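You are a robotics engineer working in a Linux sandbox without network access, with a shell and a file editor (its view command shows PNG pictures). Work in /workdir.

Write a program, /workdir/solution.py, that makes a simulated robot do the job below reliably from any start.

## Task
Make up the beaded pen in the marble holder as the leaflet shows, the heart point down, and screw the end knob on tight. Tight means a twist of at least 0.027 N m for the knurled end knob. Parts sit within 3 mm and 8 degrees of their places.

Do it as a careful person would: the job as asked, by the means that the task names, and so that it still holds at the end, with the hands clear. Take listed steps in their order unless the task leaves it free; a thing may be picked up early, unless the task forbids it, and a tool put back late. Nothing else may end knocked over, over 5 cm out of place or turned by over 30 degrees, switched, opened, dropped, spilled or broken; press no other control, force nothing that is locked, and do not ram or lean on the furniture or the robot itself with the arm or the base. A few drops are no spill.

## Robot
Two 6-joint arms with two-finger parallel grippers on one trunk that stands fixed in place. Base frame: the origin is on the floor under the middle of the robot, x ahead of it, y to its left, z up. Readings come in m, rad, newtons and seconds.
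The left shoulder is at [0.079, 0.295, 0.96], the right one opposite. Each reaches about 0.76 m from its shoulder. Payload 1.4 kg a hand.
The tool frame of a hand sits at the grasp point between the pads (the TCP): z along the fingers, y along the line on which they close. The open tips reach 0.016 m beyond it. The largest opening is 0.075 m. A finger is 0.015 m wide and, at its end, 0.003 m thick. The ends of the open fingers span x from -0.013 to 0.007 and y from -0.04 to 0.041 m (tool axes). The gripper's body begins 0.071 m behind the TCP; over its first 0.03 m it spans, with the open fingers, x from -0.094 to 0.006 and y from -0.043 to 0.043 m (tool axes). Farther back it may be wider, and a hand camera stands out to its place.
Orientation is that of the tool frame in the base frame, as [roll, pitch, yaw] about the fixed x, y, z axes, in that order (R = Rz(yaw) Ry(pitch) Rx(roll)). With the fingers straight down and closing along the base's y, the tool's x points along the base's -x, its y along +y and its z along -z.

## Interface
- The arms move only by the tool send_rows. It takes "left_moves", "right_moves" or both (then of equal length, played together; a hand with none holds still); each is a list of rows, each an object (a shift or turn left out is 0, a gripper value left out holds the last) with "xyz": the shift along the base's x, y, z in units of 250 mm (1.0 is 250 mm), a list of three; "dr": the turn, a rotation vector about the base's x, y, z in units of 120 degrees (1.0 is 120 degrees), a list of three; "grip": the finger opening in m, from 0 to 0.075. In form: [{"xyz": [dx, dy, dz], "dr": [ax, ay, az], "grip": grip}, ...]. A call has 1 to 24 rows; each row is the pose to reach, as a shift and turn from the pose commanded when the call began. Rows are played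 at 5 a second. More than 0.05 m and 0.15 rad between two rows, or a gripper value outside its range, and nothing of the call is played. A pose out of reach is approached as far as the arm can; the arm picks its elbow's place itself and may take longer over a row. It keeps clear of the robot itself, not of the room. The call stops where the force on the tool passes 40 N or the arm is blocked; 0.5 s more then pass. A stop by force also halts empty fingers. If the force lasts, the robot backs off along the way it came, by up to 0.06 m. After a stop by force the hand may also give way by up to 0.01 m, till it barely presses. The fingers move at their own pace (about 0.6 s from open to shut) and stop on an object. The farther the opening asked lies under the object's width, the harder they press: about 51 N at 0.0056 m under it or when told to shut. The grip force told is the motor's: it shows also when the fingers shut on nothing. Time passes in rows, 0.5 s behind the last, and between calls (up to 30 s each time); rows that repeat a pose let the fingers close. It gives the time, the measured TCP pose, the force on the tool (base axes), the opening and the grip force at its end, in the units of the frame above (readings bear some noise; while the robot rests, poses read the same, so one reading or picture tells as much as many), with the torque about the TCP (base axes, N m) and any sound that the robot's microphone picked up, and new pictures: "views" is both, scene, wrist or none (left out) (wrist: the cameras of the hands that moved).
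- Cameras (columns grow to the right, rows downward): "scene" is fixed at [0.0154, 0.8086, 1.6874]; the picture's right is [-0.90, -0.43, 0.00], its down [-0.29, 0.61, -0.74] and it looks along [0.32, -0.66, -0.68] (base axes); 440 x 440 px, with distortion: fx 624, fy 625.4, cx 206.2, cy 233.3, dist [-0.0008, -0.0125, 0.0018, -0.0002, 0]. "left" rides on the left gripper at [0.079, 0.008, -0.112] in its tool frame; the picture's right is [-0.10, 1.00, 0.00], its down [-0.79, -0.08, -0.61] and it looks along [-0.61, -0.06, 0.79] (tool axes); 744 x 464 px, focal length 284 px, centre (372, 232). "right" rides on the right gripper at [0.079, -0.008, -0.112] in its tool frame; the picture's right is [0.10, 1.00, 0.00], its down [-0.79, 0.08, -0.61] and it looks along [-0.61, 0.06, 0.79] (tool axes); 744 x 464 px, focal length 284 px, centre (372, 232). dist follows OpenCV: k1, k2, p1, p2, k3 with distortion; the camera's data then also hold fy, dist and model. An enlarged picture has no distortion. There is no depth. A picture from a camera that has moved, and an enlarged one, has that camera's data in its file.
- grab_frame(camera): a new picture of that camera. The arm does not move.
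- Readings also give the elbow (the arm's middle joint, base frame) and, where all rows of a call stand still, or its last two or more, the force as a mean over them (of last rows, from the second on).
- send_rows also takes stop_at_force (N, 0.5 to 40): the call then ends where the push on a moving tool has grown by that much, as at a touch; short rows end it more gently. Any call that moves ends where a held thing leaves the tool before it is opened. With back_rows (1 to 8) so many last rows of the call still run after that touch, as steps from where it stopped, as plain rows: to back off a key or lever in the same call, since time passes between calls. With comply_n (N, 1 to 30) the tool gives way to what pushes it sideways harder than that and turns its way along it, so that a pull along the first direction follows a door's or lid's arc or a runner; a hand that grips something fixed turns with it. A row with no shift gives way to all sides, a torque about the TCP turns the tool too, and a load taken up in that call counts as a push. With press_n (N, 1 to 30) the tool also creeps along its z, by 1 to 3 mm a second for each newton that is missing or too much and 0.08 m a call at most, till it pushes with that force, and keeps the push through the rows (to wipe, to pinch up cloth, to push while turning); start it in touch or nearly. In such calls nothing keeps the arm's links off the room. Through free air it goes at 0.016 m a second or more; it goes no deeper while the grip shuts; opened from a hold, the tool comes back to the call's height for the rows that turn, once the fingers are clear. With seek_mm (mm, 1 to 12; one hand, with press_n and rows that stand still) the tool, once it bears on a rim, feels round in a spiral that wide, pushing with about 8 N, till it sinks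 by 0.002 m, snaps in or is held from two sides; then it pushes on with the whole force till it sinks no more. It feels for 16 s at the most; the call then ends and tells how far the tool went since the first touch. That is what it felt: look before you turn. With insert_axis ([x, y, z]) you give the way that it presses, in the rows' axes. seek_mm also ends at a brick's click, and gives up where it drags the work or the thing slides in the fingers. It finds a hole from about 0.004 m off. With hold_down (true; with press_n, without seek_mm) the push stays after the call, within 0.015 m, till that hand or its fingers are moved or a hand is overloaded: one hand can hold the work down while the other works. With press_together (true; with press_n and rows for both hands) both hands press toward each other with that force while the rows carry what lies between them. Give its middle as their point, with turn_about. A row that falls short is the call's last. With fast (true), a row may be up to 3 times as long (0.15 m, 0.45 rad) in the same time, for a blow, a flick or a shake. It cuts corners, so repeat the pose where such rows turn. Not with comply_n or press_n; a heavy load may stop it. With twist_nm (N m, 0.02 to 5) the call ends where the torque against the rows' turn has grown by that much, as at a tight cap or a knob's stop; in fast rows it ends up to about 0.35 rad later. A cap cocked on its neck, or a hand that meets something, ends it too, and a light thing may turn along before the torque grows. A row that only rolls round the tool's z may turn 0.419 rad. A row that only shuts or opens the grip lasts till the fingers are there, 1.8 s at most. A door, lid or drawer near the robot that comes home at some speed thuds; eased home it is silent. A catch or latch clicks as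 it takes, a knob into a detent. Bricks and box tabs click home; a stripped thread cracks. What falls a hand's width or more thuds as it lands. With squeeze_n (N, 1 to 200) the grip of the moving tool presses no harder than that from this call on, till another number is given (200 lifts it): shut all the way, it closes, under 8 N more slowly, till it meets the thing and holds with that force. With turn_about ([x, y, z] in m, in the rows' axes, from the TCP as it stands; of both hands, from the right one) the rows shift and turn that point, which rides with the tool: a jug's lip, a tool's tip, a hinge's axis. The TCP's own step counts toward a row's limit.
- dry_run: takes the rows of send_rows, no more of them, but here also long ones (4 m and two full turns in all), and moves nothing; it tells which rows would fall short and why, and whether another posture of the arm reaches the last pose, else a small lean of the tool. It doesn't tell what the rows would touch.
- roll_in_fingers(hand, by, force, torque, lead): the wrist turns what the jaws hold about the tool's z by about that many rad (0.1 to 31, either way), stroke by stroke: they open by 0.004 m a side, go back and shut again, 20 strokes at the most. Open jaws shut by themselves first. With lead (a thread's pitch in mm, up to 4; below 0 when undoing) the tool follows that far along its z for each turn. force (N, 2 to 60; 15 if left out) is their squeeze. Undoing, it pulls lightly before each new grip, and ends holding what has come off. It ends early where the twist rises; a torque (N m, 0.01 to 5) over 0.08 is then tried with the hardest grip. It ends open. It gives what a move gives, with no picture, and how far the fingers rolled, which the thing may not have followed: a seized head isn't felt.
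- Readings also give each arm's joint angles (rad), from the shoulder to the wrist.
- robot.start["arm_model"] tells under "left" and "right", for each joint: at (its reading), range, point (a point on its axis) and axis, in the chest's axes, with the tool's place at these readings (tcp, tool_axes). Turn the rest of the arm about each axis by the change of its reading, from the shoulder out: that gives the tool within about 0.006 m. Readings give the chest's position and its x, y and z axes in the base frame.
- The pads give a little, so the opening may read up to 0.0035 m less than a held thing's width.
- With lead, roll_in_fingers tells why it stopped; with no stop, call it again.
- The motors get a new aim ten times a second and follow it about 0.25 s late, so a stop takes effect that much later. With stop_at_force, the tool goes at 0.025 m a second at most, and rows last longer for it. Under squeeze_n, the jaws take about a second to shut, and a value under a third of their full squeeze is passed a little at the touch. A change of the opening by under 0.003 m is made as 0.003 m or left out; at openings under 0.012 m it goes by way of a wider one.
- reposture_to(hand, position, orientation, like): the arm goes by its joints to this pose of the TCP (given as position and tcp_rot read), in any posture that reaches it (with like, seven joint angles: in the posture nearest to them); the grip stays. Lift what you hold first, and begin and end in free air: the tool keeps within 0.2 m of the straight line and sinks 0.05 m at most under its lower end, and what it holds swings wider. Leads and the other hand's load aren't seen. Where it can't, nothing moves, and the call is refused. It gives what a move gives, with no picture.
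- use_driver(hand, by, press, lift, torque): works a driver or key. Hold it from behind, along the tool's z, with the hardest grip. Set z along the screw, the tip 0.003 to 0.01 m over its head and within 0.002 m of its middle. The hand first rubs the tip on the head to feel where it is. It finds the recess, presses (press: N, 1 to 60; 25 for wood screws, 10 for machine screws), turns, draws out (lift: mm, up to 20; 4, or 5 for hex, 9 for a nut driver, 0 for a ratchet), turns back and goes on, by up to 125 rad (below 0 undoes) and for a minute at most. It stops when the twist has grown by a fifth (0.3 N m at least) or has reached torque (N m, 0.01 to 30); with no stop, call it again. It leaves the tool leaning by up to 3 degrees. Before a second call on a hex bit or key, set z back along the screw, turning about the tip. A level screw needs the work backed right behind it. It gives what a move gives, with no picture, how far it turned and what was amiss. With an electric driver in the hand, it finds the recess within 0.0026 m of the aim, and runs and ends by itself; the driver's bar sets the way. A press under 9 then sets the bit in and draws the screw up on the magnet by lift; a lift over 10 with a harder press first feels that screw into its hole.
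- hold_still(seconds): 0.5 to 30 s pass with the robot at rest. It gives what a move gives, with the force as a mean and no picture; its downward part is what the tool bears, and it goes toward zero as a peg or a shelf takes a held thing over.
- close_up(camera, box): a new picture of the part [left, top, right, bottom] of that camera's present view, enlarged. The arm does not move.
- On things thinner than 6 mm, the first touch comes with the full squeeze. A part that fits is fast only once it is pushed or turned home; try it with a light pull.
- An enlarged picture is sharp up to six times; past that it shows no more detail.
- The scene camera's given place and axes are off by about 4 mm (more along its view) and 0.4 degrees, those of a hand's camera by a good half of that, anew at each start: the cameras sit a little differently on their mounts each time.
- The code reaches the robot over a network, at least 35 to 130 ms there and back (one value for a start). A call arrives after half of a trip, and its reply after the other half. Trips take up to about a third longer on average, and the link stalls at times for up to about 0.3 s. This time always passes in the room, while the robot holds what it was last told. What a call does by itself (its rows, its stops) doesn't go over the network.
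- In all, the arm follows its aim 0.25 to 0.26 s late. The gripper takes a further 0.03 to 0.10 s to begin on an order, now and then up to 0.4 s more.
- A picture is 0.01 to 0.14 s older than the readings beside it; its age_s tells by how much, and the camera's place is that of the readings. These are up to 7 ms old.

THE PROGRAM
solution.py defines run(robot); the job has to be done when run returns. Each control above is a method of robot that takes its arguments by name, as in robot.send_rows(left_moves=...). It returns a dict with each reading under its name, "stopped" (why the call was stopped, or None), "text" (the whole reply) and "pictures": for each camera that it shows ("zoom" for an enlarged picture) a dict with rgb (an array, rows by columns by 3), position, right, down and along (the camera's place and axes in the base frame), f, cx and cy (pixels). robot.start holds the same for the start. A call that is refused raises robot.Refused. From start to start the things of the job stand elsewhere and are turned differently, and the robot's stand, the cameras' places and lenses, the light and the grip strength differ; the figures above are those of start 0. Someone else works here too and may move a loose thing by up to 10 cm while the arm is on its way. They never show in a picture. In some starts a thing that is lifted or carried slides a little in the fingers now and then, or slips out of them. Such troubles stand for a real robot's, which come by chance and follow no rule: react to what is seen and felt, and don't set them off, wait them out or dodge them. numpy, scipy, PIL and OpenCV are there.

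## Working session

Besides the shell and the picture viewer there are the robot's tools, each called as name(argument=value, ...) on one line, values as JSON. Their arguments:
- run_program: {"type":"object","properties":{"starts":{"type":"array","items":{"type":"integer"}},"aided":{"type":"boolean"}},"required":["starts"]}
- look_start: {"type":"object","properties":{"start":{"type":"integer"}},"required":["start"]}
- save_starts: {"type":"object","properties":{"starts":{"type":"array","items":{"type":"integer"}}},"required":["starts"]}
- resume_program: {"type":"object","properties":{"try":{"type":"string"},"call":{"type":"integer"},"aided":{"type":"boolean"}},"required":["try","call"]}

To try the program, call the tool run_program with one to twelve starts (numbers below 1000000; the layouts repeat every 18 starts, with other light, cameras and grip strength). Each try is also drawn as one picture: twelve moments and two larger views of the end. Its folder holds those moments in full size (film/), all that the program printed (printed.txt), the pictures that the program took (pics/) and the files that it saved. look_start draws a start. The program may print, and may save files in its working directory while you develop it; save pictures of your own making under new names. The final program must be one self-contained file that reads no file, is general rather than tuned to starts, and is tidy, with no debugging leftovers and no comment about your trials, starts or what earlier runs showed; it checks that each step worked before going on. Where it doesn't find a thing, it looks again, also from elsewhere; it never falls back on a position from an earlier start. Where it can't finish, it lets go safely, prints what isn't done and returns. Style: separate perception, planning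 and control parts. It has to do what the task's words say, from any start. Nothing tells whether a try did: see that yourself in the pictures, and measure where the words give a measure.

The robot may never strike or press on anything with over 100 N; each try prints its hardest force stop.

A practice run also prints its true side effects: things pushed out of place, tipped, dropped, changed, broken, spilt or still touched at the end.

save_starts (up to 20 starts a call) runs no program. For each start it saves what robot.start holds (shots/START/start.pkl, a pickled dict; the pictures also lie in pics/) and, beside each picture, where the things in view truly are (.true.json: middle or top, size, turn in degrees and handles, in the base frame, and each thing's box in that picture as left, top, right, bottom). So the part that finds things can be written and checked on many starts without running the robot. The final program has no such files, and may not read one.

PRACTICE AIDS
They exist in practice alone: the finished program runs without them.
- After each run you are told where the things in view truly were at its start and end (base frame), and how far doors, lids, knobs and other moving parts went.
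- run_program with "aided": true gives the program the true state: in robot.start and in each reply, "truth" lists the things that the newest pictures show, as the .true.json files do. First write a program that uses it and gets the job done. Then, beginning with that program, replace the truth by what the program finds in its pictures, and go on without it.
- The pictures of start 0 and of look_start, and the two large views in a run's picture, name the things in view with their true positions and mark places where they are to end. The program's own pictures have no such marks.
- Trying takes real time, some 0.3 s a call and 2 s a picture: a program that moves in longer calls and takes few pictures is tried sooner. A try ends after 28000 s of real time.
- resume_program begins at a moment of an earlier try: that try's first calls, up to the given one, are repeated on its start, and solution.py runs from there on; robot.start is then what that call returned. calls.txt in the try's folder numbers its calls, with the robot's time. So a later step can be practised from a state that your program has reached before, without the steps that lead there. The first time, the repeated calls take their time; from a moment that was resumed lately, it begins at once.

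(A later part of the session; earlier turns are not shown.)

run_program(starts=[212,213,214,215,216,217,230,231,232,233,234,235], aided=true)

```text
start 212: the program ran to its end; ended at 1488 s after 672 calls; force stops 0; side effects: none; picture: runs/050_start212/film.png
truly, at the start (base frame, m): marble pen holder middle [0.418, 0.195, 0.762], turned 114.0 degrees; pen barrel middle [0.512, 0.34, 0.761], turned 88.0 degrees; purple bead middle [0.556, -0.022, 0.747], turned -31.0 degrees; gold spacer middle [0.445, 0.318, 0.744], turned 98.0 degrees; heart bead middle [0.538, 0.218, 0.75], turned -3.0 degrees; gold spacer middle [0.539, 0.173, 0.744], turned -80.0 degrees; green bead middle [0.499, 0.206, 0.747], turned -156.0 degrees; knurled end knob middle [0.383, -0.074, 0.748], turned 58.0 degrees; pen rest middle [0.514, 0.369, 0.75], turned -92.0 degrees; bead board middle [0.496, 0.03, 0.748], turned -103.0 degrees; washi dispenser middle [0.487, -0.12, 0.78], turned -90.0 degrees; leaflet middle [0.668, 0.223, 0.883], turned -96.0 degrees
truly, at the end (base frame, m): marble pen holder middle [0.418, 0.195, 0.762], turned 113.0 degrees; pen barrel middle [0.418, 0.195, 0.827], turned -74.0 degrees; purple bead middle [0.417, 0.194, 0.843], turned 105.0 degrees; gold spacer middle [0.418, 0.194, 0.882], turned 84.0 degrees; heart bead middle [0.417, 0.194, 0.868], turned -34.0 degrees; gold spacer middle [0.417, 0.195, 0.854], turned -46.0 degrees; green bead middle [0.418, 0.194, 0.893], turned -178.0 degrees; knurled end knob middle [0.418, 0.195, 0.91], turned 91.0 degrees; purple washi roll middle [0.454, -0.423, 0.767], turned 0.0 degrees; green washi roll middle [0.454, -0.478, 0.767], turned 0.0 degrees; roll rest middle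 [0.455, -0.45, 0.745], turned -90.0 degrees; pen rest middle [0.514, 0.369, 0.75], turned -93.0 degrees; pink washi roll middle [0.544, -0.423, 0.767], turned 0.0 degrees; wooden spindle middle [0.499, -0.569, 0.76], turned 0.0 degrees; roll rest middle [0.545, -0.45, 0.745], turned -90.0 degrees; spindle rest middle [0.5, -0.575, 0.745], turned -90.0 degrees
The pen is made up and its knob is tight.

start 213: the program ran to its end; ended at 1386 s after 668 calls; force stops 0; side effects: none; picture: runs/050_start213/film.png
truly, at the start (base frame, m): marble pen holder middle [0.567, 0.21, 0.762], turned -169.0 degrees; pen barrel middle [0.444, 0.171, 0.761], turned 84.0 degrees; purple bead middle [0.512, 0.04, 0.747], turned 115.0 degrees; gold spacer middle [0.542, 0.094, 0.744], turned -59.0 degrees; heart bead middle [0.505, 0.089, 0.75], turned -43.0 degrees; gold spacer middle [0.414, 0.02, 0.744], turned -153.0 degrees; green bead middle [0.389, -0.239, 0.747], turned 32.0 degrees; knurled end knob middle [0.372, -0.136, 0.748], turned 126.0 degrees; pen rest middle [0.446, 0.2, 0.75], turned -96.0 degrees; bead board middle [0.485, -0.11, 0.748], turned -90.0 degrees; washi dispenser middle [0.488, -0.27, 0.78], turned -90.0 degrees; leaflet middle [0.704, 0.04, 0.883], turned -90.0 degrees
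truly, at the end (base frame, m): marble pen holder middle [0.567, 0.21, 0.762], turned -170.0 degrees; pen barrel middle [0.567, 0.21, 0.827], turned -57.0 degrees; purple bead middle [0.567, 0.21, 0.843], turned 145.0 degrees; gold spacer middle [0.567, 0.21, 0.854], turned -97.0 degrees; heart bead middle [0.567, 0.21, 0.868], turned -28.0 degrees; gold spacer middle [0.568, 0.21, 0.882], turned -136.0 degrees; green bead middle [0.567, 0.21, 0.893], turned 67.0 degrees; knurled end knob middle [0.567, 0.21, 0.91], turned -169.0 degrees; purple washi roll middle [0.454, -0.572, 0.767], turned 0.0 degrees; washi dispenser middle [0.488, -0.27, 0.78], turned -90.0 degrees; pen rest middle [0.446, 0.2, 0.75], turned -96.0 degrees; roll rest middle [0.455, -0.6, 0.745], turned -90.0 degrees; green washi roll middle [0.454, -0.627, 0.767], turned 0.0 degrees; pink washi roll middle [0.544, -0.573, 0.767], turned 0.0 degrees; roll rest middle [0.545, -0.6, 0.745], turned -90.0 degrees
The pen is made up and its knob is tight.

start 214: the program ran to its end; ended at 1449 s after 694 calls; force stops 0; side effects: none; picture: runs/050_start214/film.png
truly, at the start (base frame, m): marble pen holder middle [0.544, 0.094, 0.762], turned 91.0 degrees; pen barrel middle [0.441, 0.283, 0.761], turned 117.0 degrees; purple bead middle [0.468, 0.049, 0.747], turned -52.0 degrees; gold spacer middle [0.404, 0.147, 0.744], turned -67.0 degrees; heart bead middle [0.571, -0.091, 0.75], turned 40.0 degrees; gold spacer middle [0.563, 0.163, 0.744], turned 150.0 degrees; green bead middle [0.401, -0.095, 0.747], turned 157.0 degrees; knurled end knob middle [0.593, 0.028, 0.748], turned 98.0 degrees; washi dispenser middle [0.487, -0.22, 0.78], turned -90.0 degrees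; pen rest middle [0.428, 0.309, 0.75], turned -63.0 degrees; bead board middle [0.485, -0.06, 0.748], turned -90.0 degrees; leaflet middle [0.698, 0.102, 0.883], turned -89.0 degrees
truly, at the end (base frame, m): marble pen holder middle [0.543, 0.093, 0.762], turned 89.0 degrees; pen barrel middle [0.543, 0.093, 0.827], turned -37.0 degrees; purple bead middle [0.543, 0.093, 0.843], turned -56.0 degrees; gold spacer middle [0.543, 0.094, 0.882], turned -59.0 degrees; heart bead middle [0.543, 0.094, 0.868], turned 53.0 degrees; gold spacer middle [0.543, 0.093, 0.854], turned -176.0 degrees; green bead middle [0.543, 0.094, 0.893], turned 161.0 degrees; knurled end knob middle [0.543, 0.094, 0.91], turned 70.0 degrees; pen rest middle [0.428, 0.309, 0.75], turned -63.0 degrees; purple washi roll middle [0.454, -0.523, 0.767], turned 0.0 degrees; green washi roll middle [0.454, -0.578, 0.767], turned 0.0 degrees; roll rest middle [0.455, -0.55, 0.745], turned -90.0 degrees; washi dispenser middle [0.487, -0.22, 0.78], turned -90.0 degrees; pink washi roll middle [0.544, -0.523, 0.767], turned 0.0 degrees; roll rest middle [0.545, -0.55, 0.745], turned -90.0 degrees; wooden spindle middle [0.499, -0.669, 0.76], turned 0.0 degrees
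The pen is made up and its knob is tight.

start 215: the program ran to its end; ended at 2548 s after 1088 calls; force stops 0; side effects: none; picture: runs/050_start215/film.png
truly, at the start (base frame, m): marble pen holder middle [0.303, 0.189, 0.762], turned -5.0 degrees; pen barrel middle [0.394, 0.198, 0.761], turned 79.0 degrees; purple bead middle [0.471, 0.081, 0.747], turned -162.0 degrees; gold spacer middle [0.383, -0.009, 0.744], turned 177.0 degrees; heart bead middle [0.296, 0.1, 0.75], turned 163.0 degrees; gold spacer middle [0.474, 0.043, 0.744], turned 79.0 degrees; green bead middle [0.369, 0.036, 0.747], turned -107.0 degrees; knurled end knob middle [0.312, -0.04, 0.748], turned -97.0 degrees; pen rest middle [0.4, 0.226, 0.75], turned -101.0 degrees; washi dispenser middle [0.387, -0.27, 0.78], turned -90.0 degrees; purple washi roll middle [0.354, -0.573, 0.767], turned 0.0 degrees; pink washi roll middle [0.444, -0.573, 0.767], turned 0.0 degrees; roll rest middle [0.355, -0.6, 0.745], turned -90.0 degrees; green washi roll middle [0.354, -0.628, 0.767], turned 0.0 degrees; leaflet middle [0.603, -0.4, 0.883], turned -90.0 degrees; roll rest middle [0.445, -0.6, 0.745], turned -90.0 degrees
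truly, at the end (base frame, m): marble pen holder middle [0.303, 0.189, 0.762], turned -6.0 degrees; pen barrel middle [0.303, 0.189, 0.827], turned -12.0 degrees; purple bead middle [0.304, 0.188, 0.843], turned 168.0 degrees; gold spacer middle [0.303, 0.189, 0.882], turned -172.0 degrees; heart bead middle [0.303, 0.189, 0.868], turned 142.0 degrees; gold spacer middle [0.303, 0.189, 0.854], turned 87.0 degrees; green bead middle [0.303, 0.189, 0.893], turned -104.0 degrees; knurled end knob middle [0.303, 0.189, 0.91], turned -74.0 degrees; purple washi roll middle [0.354, -0.573, 0.767], turned 0.0 degrees; washi dispenser middle [0.387, -0.27, 0.78], turned -90.0 degrees; roll rest middle [0.355, -0.6, 0.745], turned -90.0 degrees; green washi roll middle [0.354, -0.628, 0.767], turned 0.0 degrees; pen rest middle [0.4, 0.226, 0.75], turned -101.0 degrees; pink washi roll middle [0.444, -0.573, 0.767], turned 0.0 degrees; leaflet middle [0.603, -0.4, 0.883], turned -90.0 degrees; roll rest middle [0.445, -0.6, 0.745], turned -90.0 degrees
Setback: the pen barrel cannot be held in a useful way
Setback: the pen barrel cannot be held in a useful way
Setback: the pen barrel cannot be held in a useful way
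The pen is made up and its knob is tight.

start 216: the program ran to its end; ended at 1325 s after 629 calls; force stops 0; side effects: none; picture: runs/050_start216/film.png
truly, at the start (base frame, m): marble pen holder middle [0.407, 0.258, 0.762], turned -4.0 degrees; pen barrel middle [0.511, 0.178, 0.761], turned 104.0 degrees; purple bead middle [0.482, -0.141, 0.757], turned 15.0 degrees; gold spacer middle [0.397, -0.055, 0.744], turned -7.0 degrees; heart bead middle [0.437, 0.041, 0.75], turned -147.0 degrees; gold spacer middle [0.579, 0.079, 0.744], turned -62.0 degrees; green bead middle [0.388, -0.091, 0.747], turned -125.0 degrees; knurled end knob middle [0.427, 0.181, 0.748], turned -3.0 degrees; pen rest middle [0.504, 0.206, 0.75], turned -76.0 degrees; purple washi roll middle [0.454, -0.573, 0.767], turned 0.0 degrees; green washi roll middle [0.454, -0.628, 0.767], turned 0.0 degrees; roll rest middle [0.455, -0.6, 0.745], turned -90.0 degrees; washi dispenser middle [0.487, -0.27, 0.78], turned -90.0 degrees; pink washi roll middle [0.544, -0.573, 0.767], turned 0.0 degrees; roll rest middle [0.545, -0.6, 0.745], turned -90.0 degrees; bead board middle [0.479, -0.09, 0.748], turned -89.0 degrees
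truly, at the end (base frame, m): marble pen holder middle [0.407, 0.257, 0.762], turned -5.0 degrees; pen barrel middle [0.407, 0.258, 0.827], turned -11.0 degrees; purple bead middle [0.407, 0.257, 0.843], turned 22.0 degrees; gold spacer middle [0.407, 0.257, 0.854], turned 49.0 degrees; heart bead middle [0.408, 0.257, 0.868], turned 158.0 degrees; gold spacer middle [0.407, 0.257, 0.882], turned -48.0 degrees; green bead middle [0.408, 0.258, 0.893], turned -75.0 degrees; knurled end knob middle [0.407, 0.258, 0.91], turned 40.0 degrees; purple washi roll middle [0.454, -0.573, 0.767], turned 0.0 degrees; washi dispenser middle [0.487, -0.27, 0.78], turned -90.0 degrees; roll rest middle [0.455, -0.6, 0.745], turned -90.0 degrees; green washi roll middle [0.454, -0.628, 0.767], turned 0.0 degrees; pen rest middle [0.503, 0.206, 0.75], turned -77.0 degrees; pink washi roll middle [0.544, -0.573, 0.767], turned 0.0 degrees
The pen is made up and its knob is tight.

start 217: the program ran to its end; ended at 1989 s after 940 calls; force stops 0; side effects: none; picture: runs/050_start217/film.png
truly, at the start (base frame, m): marble pen holder middle [0.517, 0.098, 0.762], turned 15.0 degrees; pen barrel middle [0.489, 0.246, 0.761], turned 102.0 degrees; purple bead middle [0.566, -0.082, 0.747], turned -27.0 degrees; gold spacer middle [0.376, -0.008, 0.744], turned 122.0 degrees; heart bead middle [0.391, 0.267, 0.75], turned -131.0 degrees; gold spacer middle [0.581, -0.122, 0.744], turned -163.0 degrees; green bead middle [0.415, 0.162, 0.747], turned 51.0 degrees; knurled end knob middle [0.596, 0.056, 0.748], turned 157.0 degrees; bead board middle [0.485, -0.06, 0.748], turned -90.0 degrees; washi dispenser middle [0.488, -0.22, 0.78], turned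 -90.0 degrees; pen rest middle [0.483, 0.275, 0.75], turned -78.0 degrees
truly, at the end (base frame, m): marble pen holder middle [0.515, 0.097, 0.762], turned 12.0 degrees; pen barrel middle [0.515, 0.097, 0.827], turned -54.0 degrees; purple bead middle [0.516, 0.097, 0.843], turned 5.0 degrees; gold spacer middle [0.515, 0.097, 0.854], turned 127.0 degrees; heart bead middle [0.515, 0.097, 0.868], turned 148.0 degrees; gold spacer middle [0.516, 0.097, 0.882], turned -132.0 degrees; green bead middle [0.515, 0.097, 0.893], turned 60.0 degrees; knurled end knob middle [0.515, 0.097, 0.91], turned 150.0 degrees; purple washi roll middle [0.454, -0.522, 0.767], turned 0.0 degrees; green washi roll middle [0.454, -0.577, 0.767], turned 0.0 degrees; roll rest middle [0.455, -0.55, 0.745], turned -90.0 degrees; pen rest middle [0.483, 0.275, 0.75], turned -78.0 degrees; washi dispenser middle [0.488, -0.22, 0.78], turned -90.0 degrees; pink washi roll middle [0.544, -0.523, 0.767], turned 0.0 degrees; roll rest middle [0.545, -0.55, 0.745], turned -90.0 degrees; wooden spindle middle [0.499, -0.669, 0.76], turned 0.0 degrees
Setback: the gold spacer is not where it lay
Setback: there is no way to take the gold spacer
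Setback: the green bead does not go onto the rod
The pen is made up and its knob is tight.

start 230: the program ran to its end; ended at 1490 s after 688 calls; force stops 0; side effects: none; picture: runs/050_start230/film.png
truly, at the start (base frame, m): marble pen holder middle [0.418, 0.195, 0.762], turned 114.0 degrees; pen barrel middle [0.512, 0.34, 0.761], turned 88.0 degrees; purple bead middle [0.556, -0.022, 0.747], turned -31.0 degrees; gold spacer middle [0.445, 0.318, 0.744], turned 98.0 degrees; heart bead middle [0.538, 0.218, 0.75], turned -3.0 degrees; gold spacer middle [0.539, 0.173, 0.744], turned -80.0 degrees; green bead middle [0.499, 0.206, 0.747], turned -156.0 degrees; knurled end knob middle [0.383, -0.074, 0.748], turned 58.0 degrees; bead board middle [0.496, 0.03, 0.748], turned -103.0 degrees; washi dispenser middle [0.487, -0.12, 0.78], turned -90.0 degrees; pen rest middle [0.514, 0.369, 0.75], turned -92.0 degrees; leaflet middle [0.668, 0.223, 0.883], turned -96.0 degrees
truly, at the end (base frame, m): marble pen holder middle [0.418, 0.195, 0.762], turned 113.0 degrees; pen barrel middle [0.418, 0.195, 0.827], turned -73.0 degrees; purple bead middle [0.417, 0.195, 0.843], turned -56.0 degrees; gold spacer middle [0.417, 0.195, 0.882], turned 80.0 degrees; heart bead middle [0.417, 0.195, 0.868], turned -33.0 degrees; gold spacer middle [0.417, 0.196, 0.854], turned -34.0 degrees; green bead middle [0.417, 0.195, 0.893], turned -156.0 degrees; knurled end knob middle [0.418, 0.195, 0.91], turned 93.0 degrees; purple washi roll middle [0.454, -0.423, 0.767], turned 0.0 degrees; green washi roll middle [0.454, -0.478, 0.767], turned 0.0 degrees; roll rest middle [0.455, -0.45, 0.745], turned -90.0 degrees; pen rest middle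 [0.514, 0.369, 0.75], turned -92.0 degrees; pink washi roll middle [0.544, -0.423, 0.767], turned 0.0 degrees; wooden spindle middle [0.499, -0.569, 0.76], turned 0.0 degrees; roll rest middle [0.545, -0.45, 0.745], turned -90.0 degrees; spindle rest middle [0.5, -0.575, 0.745], turned -90.0 degrees
The pen is made up and its knob is tight.

start 231: the program ran to its end; ended at 1510 s after 705 calls; force stops 0; side effects: none; picture: runs/050_start231/film.png
truly, at the start (base frame, m): marble pen holder middle [0.567, 0.21, 0.762], turned -169.0 degrees; pen barrel middle [0.444, 0.171, 0.761], turned 84.0 degrees; purple bead middle [0.512, 0.04, 0.747], turned 115.0 degrees; gold spacer middle [0.542, 0.094, 0.744], turned -59.0 degrees; heart bead middle [0.505, 0.089, 0.75], turned -43.0 degrees; gold spacer middle [0.414, 0.02, 0.744], turned -153.0 degrees; green bead middle [0.389, -0.239, 0.747], turned 32.0 degrees; knurled end knob middle [0.372, -0.136, 0.748], turned 126.0 degrees; pen rest middle [0.447, 0.2, 0.75], turned -96.0 degrees; bead board middle [0.485, -0.11, 0.748], turned -90.0 degrees; washi dispenser middle [0.487, -0.27, 0.78], turned -90.0 degrees; leaflet middle [0.704, 0.04, 0.883], turned -90.0 degrees
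truly, at the end (base frame, m): marble pen holder middle [0.567, 0.21, 0.762], turned -171.0 degrees; pen barrel middle [0.567, 0.21, 0.827], turned -56.0 degrees; purple bead middle [0.566, 0.21, 0.843], turned 156.0 degrees; gold spacer middle [0.566, 0.211, 0.882], turned -68.0 degrees; heart bead middle [0.566, 0.21, 0.868], turned -24.0 degrees; gold spacer middle [0.566, 0.21, 0.854], turned -110.0 degrees; green bead middle [0.566, 0.211, 0.893], turned 74.0 degrees; knurled end knob middle [0.566, 0.211, 0.91], turned -166.0 degrees; purple washi roll middle [0.454, -0.573, 0.767], turned 0.0 degrees; washi dispenser middle [0.487, -0.27, 0.78], turned -90.0 degrees; pen rest middle [0.447, 0.2, 0.75], turned -96.0 degrees; roll rest middle [0.455, -0.6, 0.745], turned -90.0 degrees; green washi roll middle [0.454, -0.628, 0.767], turned 0.0 degrees; pink washi roll middle [0.544, -0.573, 0.767], turned 0.0 degrees; roll rest middle [0.545, -0.6, 0.745], turned -90.0 degrees
Setback: the pen is not where it stood
The pen is made up and its knob is tight.

start 232: the program ran to its end; ended at 1548 s after 734 calls; force stops 0; side effects: none; picture: runs/050_start232/film.png
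truly, at the start (base frame, m): marble pen holder middle [0.544, 0.094, 0.762], turned 91.0 degrees; pen barrel middle [0.441, 0.283, 0.761], turned 117.0 degrees; purple bead middle [0.468, 0.049, 0.747], turned -52.0 degrees; gold spacer middle [0.404, 0.147, 0.744], turned -67.0 degrees; heart bead middle [0.571, -0.091, 0.75], turned 40.0 degrees; gold spacer middle [0.563, 0.163, 0.744], turned 150.0 degrees; green bead middle [0.401, -0.095, 0.747], turned 157.0 degrees; knurled end knob middle [0.593, 0.028, 0.748], turned 98.0 degrees; pen rest middle [0.428, 0.309, 0.75], turned -63.0 degrees; bead board middle [0.485, -0.06, 0.748], turned -90.0 degrees; washi dispenser middle [0.487, -0.22, 0.78], turned -90.0 degrees
truly, at the end (base frame, m): marble pen holder middle [0.544, 0.093, 0.762], turned 90.0 degrees; pen barrel middle [0.544, 0.094, 0.827], turned -95.0 degrees; purple bead middle [0.543, 0.093, 0.843], turned -58.0 degrees; gold spacer middle [0.543, 0.095, 0.882], turned -52.0 degrees; heart bead middle [0.543, 0.095, 0.868], turned 60.0 degrees; gold spacer middle [0.544, 0.095, 0.854], turned -148.0 degrees; green bead middle [0.543, 0.095, 0.893], turned 51.0 degrees; knurled end knob middle [0.543, 0.095, 0.91], turned 72.0 degrees; pen rest middle [0.428, 0.309, 0.75], turned -63.0 degrees; purple washi roll middle [0.454, -0.523, 0.767], turned 0.0 degrees; green washi roll middle [0.454, -0.578, 0.767], turned 0.0 degrees; roll rest middle [0.455, -0.55, 0.745], turned -90.0 degrees; washi dispenser middle [0.487, -0.22, 0.78], turned -90.0 degrees; pink washi roll middle [0.544, -0.523, 0.767], turned 0.0 degrees; roll rest middle [0.545, -0.55, 0.745], turned -90.0 degrees; wooden spindle middle [0.499, -0.669, 0.76], turned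 0.0 degrees
Setback: the green bead is not where it lay
The pen is made up and its knob is tight.

start 233: the program ran to its end; ended at 1658 s after 771 calls; force stops 0; side effects: none; picture: runs/050_start233/film.png
truly, at the start (base frame, m): marble pen holder middle [0.303, 0.189, 0.762], turned -5.0 degrees; pen barrel middle [0.394, 0.198, 0.761], turned 79.0 degrees; purple bead middle [0.471, 0.081, 0.747], turned -162.0 degrees; gold spacer middle [0.383, -0.009, 0.744], turned 177.0 degrees; heart bead middle [0.296, 0.1, 0.75], turned 163.0 degrees; gold spacer middle [0.474, 0.043, 0.744], turned 79.0 degrees; green bead middle [0.369, 0.036, 0.747], turned -107.0 degrees; knurled end knob middle [0.312, -0.04, 0.748], turned -97.0 degrees; pen rest middle [0.4, 0.226, 0.75], turned -101.0 degrees; bead board middle [0.385, -0.11, 0.748], turned -90.0 degrees; washi dispenser middle [0.387, -0.27, 0.78], turned -90.0 degrees; leaflet middle [0.604, 0.04, 0.883], turned -90.0 degrees
truly, at the end (base frame, m): marble pen holder middle [0.303, 0.189, 0.762], turned -6.0 degrees; pen barrel middle [0.303, 0.189, 0.827], turned 48.0 degrees; purple bead middle [0.303, 0.189, 0.843], turned 166.0 degrees; gold spacer middle [0.303, 0.189, 0.882], turned -165.0 degrees; heart bead middle [0.303, 0.189, 0.868], turned 179.0 degrees; gold spacer middle [0.303, 0.189, 0.854], turned 80.0 degrees; green bead middle [0.303, 0.189, 0.893], turned -97.0 degrees; knurled end knob middle [0.303, 0.189, 0.91], turned -82.0 degrees; purple washi roll middle [0.354, -0.573, 0.767], turned 0.0 degrees; washi dispenser middle [0.387, -0.27, 0.78], turned -90.0 degrees; roll rest middle [0.355, -0.6, 0.745], turned -90.0 degrees; green washi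 roll middle [0.354, -0.628, 0.767], turned 0.0 degrees; pen rest middle [0.4, 0.226, 0.75], turned -101.0 degrees; pink washi roll middle [0.444, -0.573, 0.767], turned 0.0 degrees; leaflet middle [0.603, -0.4, 0.883], turned -90.0 degrees; roll rest middle [0.445, -0.6, 0.745], turned -90.0 degrees
Setback: the heart bead is not where it lay
The pen is made up and its knob is tight.

start 234: the program ran to its end; ended at 1630 s after 743 calls; force stops 0; side effects: none; picture: runs/050_start234/film.png
truly, at the start (base frame, m): marble pen holder middle [0.407, 0.258, 0.762], turned -4.0 degrees; pen barrel middle [0.511, 0.178, 0.761], turned 104.0 degrees; purple bead middle [0.482, -0.14, 0.757], turned 15.0 degrees; gold spacer middle [0.397, -0.054, 0.744], turned -7.0 degrees; heart bead middle [0.437, 0.041, 0.75], turned -147.0 degrees; gold spacer middle [0.579, 0.079, 0.744], turned -62.0 degrees; green bead middle [0.388, -0.091, 0.747], turned -125.0 degrees; knurled end knob middle [0.427, 0.181, 0.748], turned -3.0 degrees; pen rest middle [0.504, 0.207, 0.75], turned -76.0 degrees; bead board middle [0.479, -0.089, 0.748], turned -89.0 degrees; washi dispenser middle [0.488, -0.27, 0.78], turned -90.0 degrees; leaflet middle [0.698, 0.035, 0.883], turned -90.0 degrees
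truly, at the end (base frame, m): marble pen holder middle [0.407, 0.258, 0.762], turned -4.0 degrees; pen barrel middle [0.407, 0.258, 0.827], turned -9.0 degrees; purple bead middle [0.407, 0.258, 0.843], turned 47.0 degrees; gold spacer middle [0.407, 0.258, 0.854], turned 49.0 degrees; heart bead middle [0.407, 0.257, 0.868], turned -64.0 degrees; gold spacer middle [0.407, 0.258, 0.882], turned -43.0 degrees; green bead middle [0.407, 0.258, 0.893], turned -83.0 degrees; knurled end knob middle [0.407, 0.258, 0.91], turned 42.0 degrees; purple washi roll middle [0.454, -0.572, 0.767], turned 0.0 degrees; washi dispenser middle [0.488, -0.27, 0.78], turned -90.0 degrees; green washi roll middle [0.454, -0.627, 0.767], turned 0.0 degrees; roll rest middle [0.455, -0.6, 0.745], turned -90.0 degrees; pen rest middle [0.504, 0.207, 0.75], turned -76.0 degrees; pink washi roll middle [0.544, -0.573, 0.767], turned 0.0 degrees
Setback: the heart bead is not where it lay
The pen is made up and its knob is tight.

start 235: the program ran to its end; ended at 1380 s after 661 calls; force stops 0; side effects: none; picture: runs/050_start235/film.png
truly, at the start (base frame, m): marble pen holder middle [0.517, 0.097, 0.762], turned 15.0 degrees; pen barrel middle [0.489, 0.246, 0.761], turned 102.0 degrees; purple bead middle [0.566, -0.082, 0.747], turned -27.0 degrees; gold spacer middle [0.376, -0.008, 0.744], turned 122.0 degrees; heart bead middle [0.391, 0.266, 0.75], turned -131.0 degrees; gold spacer middle [0.581, -0.122, 0.744], turned -163.0 degrees; green bead middle [0.415, 0.162, 0.747], turned 51.0 degrees; knurled end knob middle [0.596, 0.056, 0.748], turned 157.0 degrees; pen rest middle [0.483, 0.275, 0.75], turned -78.0 degrees; bead board middle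 [0.485, -0.06, 0.748], turned -90.0 degrees; washi dispenser middle [0.487, -0.22, 0.78], turned -90.0 degrees; leaflet middle [0.704, 0.09, 0.883], turned -90.0 degrees
truly, at the end (base frame, m): marble pen holder middle [0.516, 0.097, 0.762], turned 14.0 degrees; pen barrel middle [0.516, 0.097, 0.827], turned -52.0 degrees; purple bead middle [0.516, 0.096, 0.843], turned -9.0 degrees; gold spacer middle [0.516, 0.097, 0.882], turned 129.0 degrees; heart bead middle [0.516, 0.096, 0.868], turned 151.0 degrees; gold spacer middle [0.516, 0.096, 0.854], turned -102.0 degrees; green bead middle [0.517, 0.097, 0.893], turned 39.0 degrees; knurled end knob middle [0.516, 0.097, 0.91], turned 151.0 degrees; purple washi roll middle [0.454, -0.523, 0.767], turned 0.0 degrees; green washi roll middle [0.454, -0.578, 0.767], turned 0.0 degrees; roll rest middle [0.455, -0.55, 0.745], turned -90.0 degrees; pen rest middle [0.483, 0.275, 0.75], turned -79.0 degrees; washi dispenser middle [0.487, -0.22, 0.78], turned -90.0 degrees; pink washi roll middle [0.544, -0.523, 0.767], turned 0.0 degrees; roll rest middle [0.545, -0.55, 0.745], turned -90.0 degrees; wooden spindle middle [0.499, -0.669, 0.76], turned 0.0 degrees
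The pen is made up and its knob is tight.
```

```bash
cd /workdir && ls && wc -l src/*.py && cat dev/lg.sh && diff -r src src_049
```

```text
a.png
b.png
build.sh
c.png
cache
d.png
dev
pics
runs
scenes0.png
scenes1.png
shots
solution.py
src
src_032
src_046
src_049
src_old
start0
tab.py
    24 src/00_head.py
   154 src/10_geometry.py
   131 src/15_shapes.py
   164 src/17_obstacles.py
   201 src/20_calib.py
   207 src/30_fit.py
   299 src/32_survey.py
   194 src/35_locate.py
   220 src/40_plan.py
   288 src/45_grasp.py
   224 src/50_control.py
   122 src/55_crew.py
    96 src/57_screw.py
   364 src/60_job.py
  2688 total
#!/bin/bash
# lg.sh RUNDIR [from] [to]  short log
awk -v a=${2:-0} -v b=${3:-99999} -F'[][]' '{n=$2+0; if(n>=a&&n<=b) print}' /workdir/runs/$1/log.txt | grep -v "^\[[0-9]*\]  \+\(pen\|socket\|load\)" | cut -c1-${W:-170}
diff -r src/50_control.py src_049/50_control.py
202c202
<         for step in [*np.arange(opening, self.opening - 0.002, 0.0031)[::-1], opening, opening]:
---
>         for step in np.arange(opening, self.opening - 0.002, 0.0031)[::-1]:
204a205
>         self.send([self.aim] * 3, opening)
```

```bash
cd /workdir && W=200 dev/lg.sh 050_start215 | head -120
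```

```text
[24] mount left [(([-2.9, 0.5, 5.6]), 0.86), (([-2.9, 0.6, 5.7]), 0.92), (([-1.6, 1. , 0.4]), 0.46), (([-2.9, 0.6, 5.8]), 0.93), (([-2.9, 0.6, 5.7]), 0.94)]
[48] mount right [(([ 1.4, -1.6, 0.3]), 0.98), (([ 1.4, -1.6, 0.3]), 0.96), (([ 1.5, -1.9, 0.6]), 0.82), (([ 1.4, -1.7, 0.3]), 0.94), (([ 1.4, -1.7, 0.3]), 0.91)]
[50] calib 0.28
[50] scene table 735.0 holder [292. 190. 779.] pen False walls 1 blocks 14 [('pen', 390, 226, 757), ('pen', 524, 116, 757), ('pur', 460, 78, 737), ('gre', 356, 34, 742), ('hea', 288, 98, 752), ('end',
[59] identify [57, 59] heart bead [288. 98. 752.] -> heart bead [283.8 96.3 746.9] ax[0. 0.] yaw161 T-off [-12.2 -3.7 -3.1] yaw 163 tilt 0 [0.98, 0.97]
[63] identify [61, 63] end knob [380. 186. 757.] -> None [0.42, 0.25]
[63] ---- step 0 real 205s cpu 30s
[67] identify [65, 67] pen barrel [390. 226. 757.] -> pen barrel [381.5 196. 754.2] axlying -100/0 yaw-100 T-off [-12.5 -2.  -6.8] yaw 79 tilt 90 [0.71, 0.53]
[67] PICK pen barrel l yaw-100 tilt 19 lean 0 hold109 w11.5 o24 gz20.6 c0.23
[72]  relocate [65, 67, 72] [-0.4 0.1 0.2] pen barrel [381.2 196.1 754.4] axlying -100/0 yaw-109 T-off [-12.8 -1.9 -6.6] yaw 79 tilt 90 [0.7, 0.54, 0.58]
[77]  shut 25 10.8 at [386.5 228.2 763.8]
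[78] picked opening 10.8
[78] PUT DOWN [409.2 50.9 754.8]
[88] identify [86, 88] pen barrel [409.3 48.7 740.9] -> pen barrel [419.2 19. 740.8] axlying -71/0 yaw119 T-off [-14.8 -3.  -5.2] yaw -167 tilt 90 [0.51, 0.7]
[88] PICK pen barrel l yaw -71 tilt 0 lean 0 hold 90 w11.5 o24 gz12.2 c0.15
[95]  relocate [86, 88, 95] [ 0.7 0.1 -0.3] pen barrel [420.  19.1 740.5] axlying -71/0 yaw123 T-off [-14.  -2.9 -5.5] yaw -167 tilt 90 [0.51, 0.66, 0.57]
[101]  shut 25 10.8 at [410.7 47.5 751.9]
[102] picked opening 10.8
[102] PUT DOWN [410.6 68.5 754.1]
[114] identify [112, 114] pen barrel [409.3 68.9 742.3] -> pen barrel [419.9 41.2 739.5] axlying -71/0 yaw131 T-off [-14.1 -2.8 -6.5] yaw 35 tilt 90 [0.46, 0.71]
[114] PICK pen barrel l yaw -71 tilt 0 lean 0 hold 90 w11.5 o24 gz12.3 c0.16
[119]  relocate [112, 114, 119] [ 0.4 0.8 -0. ] pen barrel [420.3 42. 739.4] axlying -71/0 yaw132 T-off [-13.7 -2.  -6.6] yaw 35 tilt 90 [0.43, 0.73, 0.55]
[123]  shut 25 10.8 at [410.7 71.5 751.5]
[124] picked opening 10.8
[124] PUT DOWN [410.5 68.4 754.3]
[133] identify [131, 133] pen barrel [408.9 68.5 740.2] -> pen barrel [418.7 40.2 739.2] axlying -71/-1 yaw137 T-off [-14.3 -1.8 -5.8] yaw 108 tilt 90 [0.58, 0.71]
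[133] PICK pen barrel l yaw -71 tilt 0 lean 0 hold 91 w11.6 o24 gz11.6 c0.13
[138]  relocate [131, 133, 138] [ 0.4 0. -0.3] pen barrel [419.2 40.2 738.8] axlying -71/0 yaw141 T-off [-13.8 -1.8 -6.2] yaw 108 tilt 90 [0.57, 0.68, 0.72]
[145]  shut 25 10.8 at [409.8 67.4 750.3]
[146] picked opening 10.8
[146] PUT DOWN [410.6 68.5 753.7]
[152] SETBACK the pen barrel cannot be held in a useful way
[188] scene table 735.0 holder [294. 190. 779.] pen False walls 1 blocks 12 [('pen', 408, 68, 742), ('pen', 228, -400, 742), ('pur', 458, 78, 742), ('gre', 358, 34, 742), ('hea', 288, 98, 752), ('hea'
[197] identify [195, 197] heart bead [288. 98. 752.] -> heart bead [284. 100.7 747.8] ax[0. 0.] yaw159 T-off [-12.  0.7 -2.2] yaw 163 tilt 0 [0.97, 0.94]
[197] ---- step 0 real 376s cpu 57s
[203] identify [201, 203] pen barrel [408. 68. 742.] -> pen barrel [418.4 37.3 739.1] axlying -72/0 yaw-72 T-off [-11.6 -5.7 -6.9] yaw 18 tilt 90 [0.4, 0.68]
[203] PICK pen barrel l yaw -72 tilt-15 lean 0 hold 74 w11.5 o24 gz5 c0.22
[207]  relocate [201, 203, 207] [-2.5 1.  0.3] pen barrel [415.9 38.3 739.4] axlying -72/0 yaw159 T-off [-14.1 -4.7 -6.6] yaw 18 tilt 90 [0.63, 0.71, 0.84]
[213]  shut 25 10.8 at [407.7 65.3 750.5]
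[214] picked opening 10.8
[214] PUT DOWN [392.8 145.9 754.7]
[225] identify [223, 225] pen barrel [391. 146.5 740.2] -> pen barrel [420.2 142.8 739.6] axlying -13/0 yaw150 T-off [-13.8 -0.2 -6.4] yaw -176 tilt 90 [0.48, 0.54]
[225] PICK pen barrel l yaw -13 tilt 0 lean 0 hold 90 w11.5 o24 gz12.1 c0.09
[229]  relocate [223, 225, 229] [ 0.5 -2.1 -2.1] pen barrel [420.7 140.7 737.6] axlying -13/0 yaw152 T-off [-13.3 -2.3 -8.4] yaw -176 tilt 90 [0.28, 0.56, 0.53]
[236]  shut 25 10.8 at [391.4 148.1 749.9]
[237] picked opening 10.8
[237] PUT DOWN [390.8 146.8 754.2]
[248] identify [246, 248] pen barrel [388.4 147.2 740. ] -> pen barrel [418.6 147.7 737.5] axlying -12/-1 yaw165 T-off [-12.4 -1.3 -7.5] yaw -101 tilt 90 [0.43, 0.54]
[248] PICK pen barrel l yaw -11 tilt-15 lean 0 hold 75 w11.5 o24 gz5.5 c0.29
[253]  relocate [246, 248, 253] [-2. -0.7 -0.2] pen barrel [416.5 147. 737.4] axlying -11/-1 yaw165 T-off [-14.5 -2.  -7.6] yaw -101 tilt 90 [0.53]
[261]  shut 25 10.8 at [390.3 152.1 751. ]
[262] picked opening 10.8
[262] PUT DOWN [392.8 145.8 755.4]
[273] identify [271, 273] pen barrel [390.4 146.3 742.9] -> pen barrel [421.1 139.8 735.7] axlying -12/0 yaw164 T-off [-11.9 -4.2 -10.3] yaw -102 tilt 90 [0.54, 0.67]
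[273] PICK pen barrel l yaw -12 tilt 0 lean 0 hold 90 w11.5 o24 gz12.5 c0.09
[277]  relocate [271, 273, 277] [-0.5 1.4 0.5] pen barrel [420.7 141.2 736.2] axlying -12/0 yaw164 T-off [-12.3 -2.8 -9.8] yaw -102 tilt 90 [0.42, 0.66, 0.53]
[282]  shut 25 10.8 at [391.2 147.5 748.3]
[283] picked opening 10.8
[283] PUT DOWN [390.7 146.5 754.7]
[288] SETBACK the pen barrel cannot be held in a useful way
[326] scene table 735.0 holder [292. 190. 779.] pen False walls 1 blocks 15 [('pen', 392, 146, 742), ('pen', 330, -282, 757), ('pur', 458, 78, 742), ('gre', 358, 34, 742), ('hea', 288, 98, 752), ('hea
[335] identify [333, 335] heart bead [288. 98. 752.] -> heart bead [284.1 101.5 747. ] ax[0. 0.] yaw160 T-off [-11.9  1.5 -3. ] yaw 163 tilt 0 [0.97, 0.94]
[340] identify [338, 340] heart bead [368. 152. 737.] -> None [0.18, 0.13]
[344] identify [342, 344] end knob [352. 154. 742.] -> None [0.33, 0.31]
[344] ---- step 0 real 562s cpu 88s
[348] identify [346, 348] pen barrel [392. 146. 742.] -> pen barrel [418.8 138.9 738.4] axlying -12/0 yaw-12 T-off [-12.2 -3.1 -7.6] yaw -102 tilt 90 [0.55, 0.65]
[348] PICK pen barrel l yaw -12 tilt-15 lean 0 hold 74 w11.5 o24 gz5 c0.12
[352]  relocate [346, 348, 352] [-1. -0.4 -0.2] pen barrel [417.8 138.4 738.2] axlying -12/0 yaw154 T-off [-13.2 -3.6 -7.8] yaw -102 tilt 90 [0.54, 0.51, 0.45]
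[357]  shut 25 10.8 at [391.4 144.4 750. ]
[358] picked opening 10.8
[358] PUT DOWN [411.7 66.6 754.8]
[370] identify [367, 370] pen barrel [410.2 68.5 739.8] -> pen barrel [420.6 43. 738.7] axlying -72/0 yaw-143 T-off [-12.4 -1.  -7.3] yaw -162 tilt 90 [0.53, 0.73]
[370] PICK pen barrel l yaw -71 tilt-15 lean 0 hold 74 w11.5 o24 gz4.9 c0.23
[376]  relocate [367, 370, 376] [-1.6 -1.5 0.6] pen barrel [419.  41.5 739.3] axlying -72/0 yaw-142 T-off [-14.  -2.5 -6.7] yaw -162 tilt 90 [0.39, 0.74, 0.54]
[380]  shut 25 10.8 at [409.8 68.4 751.5]
[381] picked opening 10.8
[381] PUT DOWN [411.4 66.5 754.8]
[394] identify [391, 394] pen barrel [410.9 67.3 744.3] -> pen barrel [421.9 39.7 739.2] axlying -72/0 yaw-89 T-off [-13.1 -2.3 -6.8] yaw -162 tilt 90 [0.5, 0.71]
[394] PICK pen barrel r yaw 107 tilt 40 lean 0 hold-49 w11.5 o24 gz-6.3 c0.27
[403]  relocate [391, 394, 403] [ 0.1 0.3 -0.3] pen barrel [422.  40. 738.9] axlying -72/0 yaw-93 T-off [-13.  -2.  -7.1] yaw -162 tilt 90 [0.43, 0.69, 0.93]
[408]  shut 25 10.8 at [414.9 63.2 751.9]
[409] picked opening 10.8
[409] PUT DOWN [412.6 63.5 754.7]
[423] identify [421, 423] pen barrel [410.6 68. 742.1] -> pen barrel [419.4 39. 739.7] axlying -72/0 yaw-99 T-off [-13.6 -3.  -6.3] yaw -162 tilt 90 [0.54, 0.53]
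[423] PICK pen barrel r yaw 107 tilt 40 lean 0 hold-49 w11.5 o24 gz-6.3 c0.27
[431]  relocate [421, 423, 431] [0.5 0.9 0.7] pen barrel [419.9 39.8 740.4] axlying -72/0 yaw-99 T-off [-13.1 -2.2 -5.6] yaw -162 tilt 90 [0.58, 0.52, 0.93]
[437]  shut 25 10.8 at [411.5 63.5 752.8]
[438] picked opening 10.8
[438] PUT DOWN [412.5 63.4 754.6]
[443] SETBACK the pen barrel cannot be held in a useful way
[485] scene table 735.0 holder [292. 190. 779.] pen False walls 1 blocks 11 [('pen', 410, 66, 742), ('pen', 330, -282, 757), ('pur', 460, 78, 737), ('gre', 358, 34, 742), ('hea', 288, 98, 747), ('hea'
[493] identify [491, 493] heart bead [288. 98. 747.] -> heart bead [283.8 98.2 744. ] ax[0. 0.] yaw161 T-off [-12.2 -1.8 -6. ] yaw 163 tilt 0 [0.99, 0.94]
[493] ---- step 0 real 702s cpu 113s
[499] identify [496, 499] pen barrel [410. 66. 742.] -> pen barrel [418.8 39.9 739.6] axlying -71/0 yaw-71 T-off [-14.2 -2.1 -5.4] yaw -162 tilt 90 [0.65, 0.83]
[499] PICK pen barrel r yaw -71 tilt-24 lean 0 hold 65 w11.5 o18 gz0.7 c1.08
[507]  relocate [496, 499, 507] [ 0.9 0.8 -0. ] pen barrel [419.6 40.6 739.6] axlying -71/0 yaw-54 T-off [-13.4 -1.4 -5.4] yaw -162 tilt 90 [0.48, 0.85, 0.82]
[512]  shut 25 10.8 at [410.9 65.6 752.1]
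[513] picked opening 10.8
[513] ---- step 0 real 718s cpu 116s
[519]  => across, along [ 2.5 28.9]
[519]  watcher dist 295.3 elev 37.8 az diff -117.7 worker yaw 55.2
[523]  => across, along [ 0.7 10.5]
[526]  => across, along [ 0.1 -25.4]
[531] ---- step 1 real 736s cpu 120s
[541] identify [537, 541] purple bead [460. 78. 737.] -> purple bead [457.7 78.8 739.2] ax[0. 0.] yaw0 T-off [-13.3 -2.2 -7.8] yaw -162 tilt 0 [1, 1]
[541] PICK purple bead r yaw 75 tilt 35 lean 0 hold 35 w16 o28 gz12 c0.18
[547]  relocate [537, 541, 547] [-0.4 0.5 0.5] purple bead [457.4 79.3 739.8] ax[-0. 0.] yaw0 T-off [-13.6 -1.7 -7.2] yaw -162 tilt 0 [1, 1, 1]
[559]  pinch 13.4 2.4 at [458.1 75.6 750.5]
[560] picked opening 13.4
[560] ---- step 1 real 754s cpu 122s
[568]  => across, along [ 2.4 32.2]
[568]  watcher dist 301.2 elev 21.3 az diff -134.8 worker yaw 64.8
[574]  => across, along [0.6 9.3]
[574]  landing miss 1.5 wrist [-6.6 2.2]
[579]  => across, along [1.6 9.9]
[579]  landing miss 1.7 wrist [-2.4 -8.6]
[584]  => across, along [1.3 9.9]
[584]  landing miss 1.1 wrist [-1.7 5.4]
[589]  => across, along [ 1.6 10.2]
[589]  landing miss 0.4 wrist [1.7 0.4]
```

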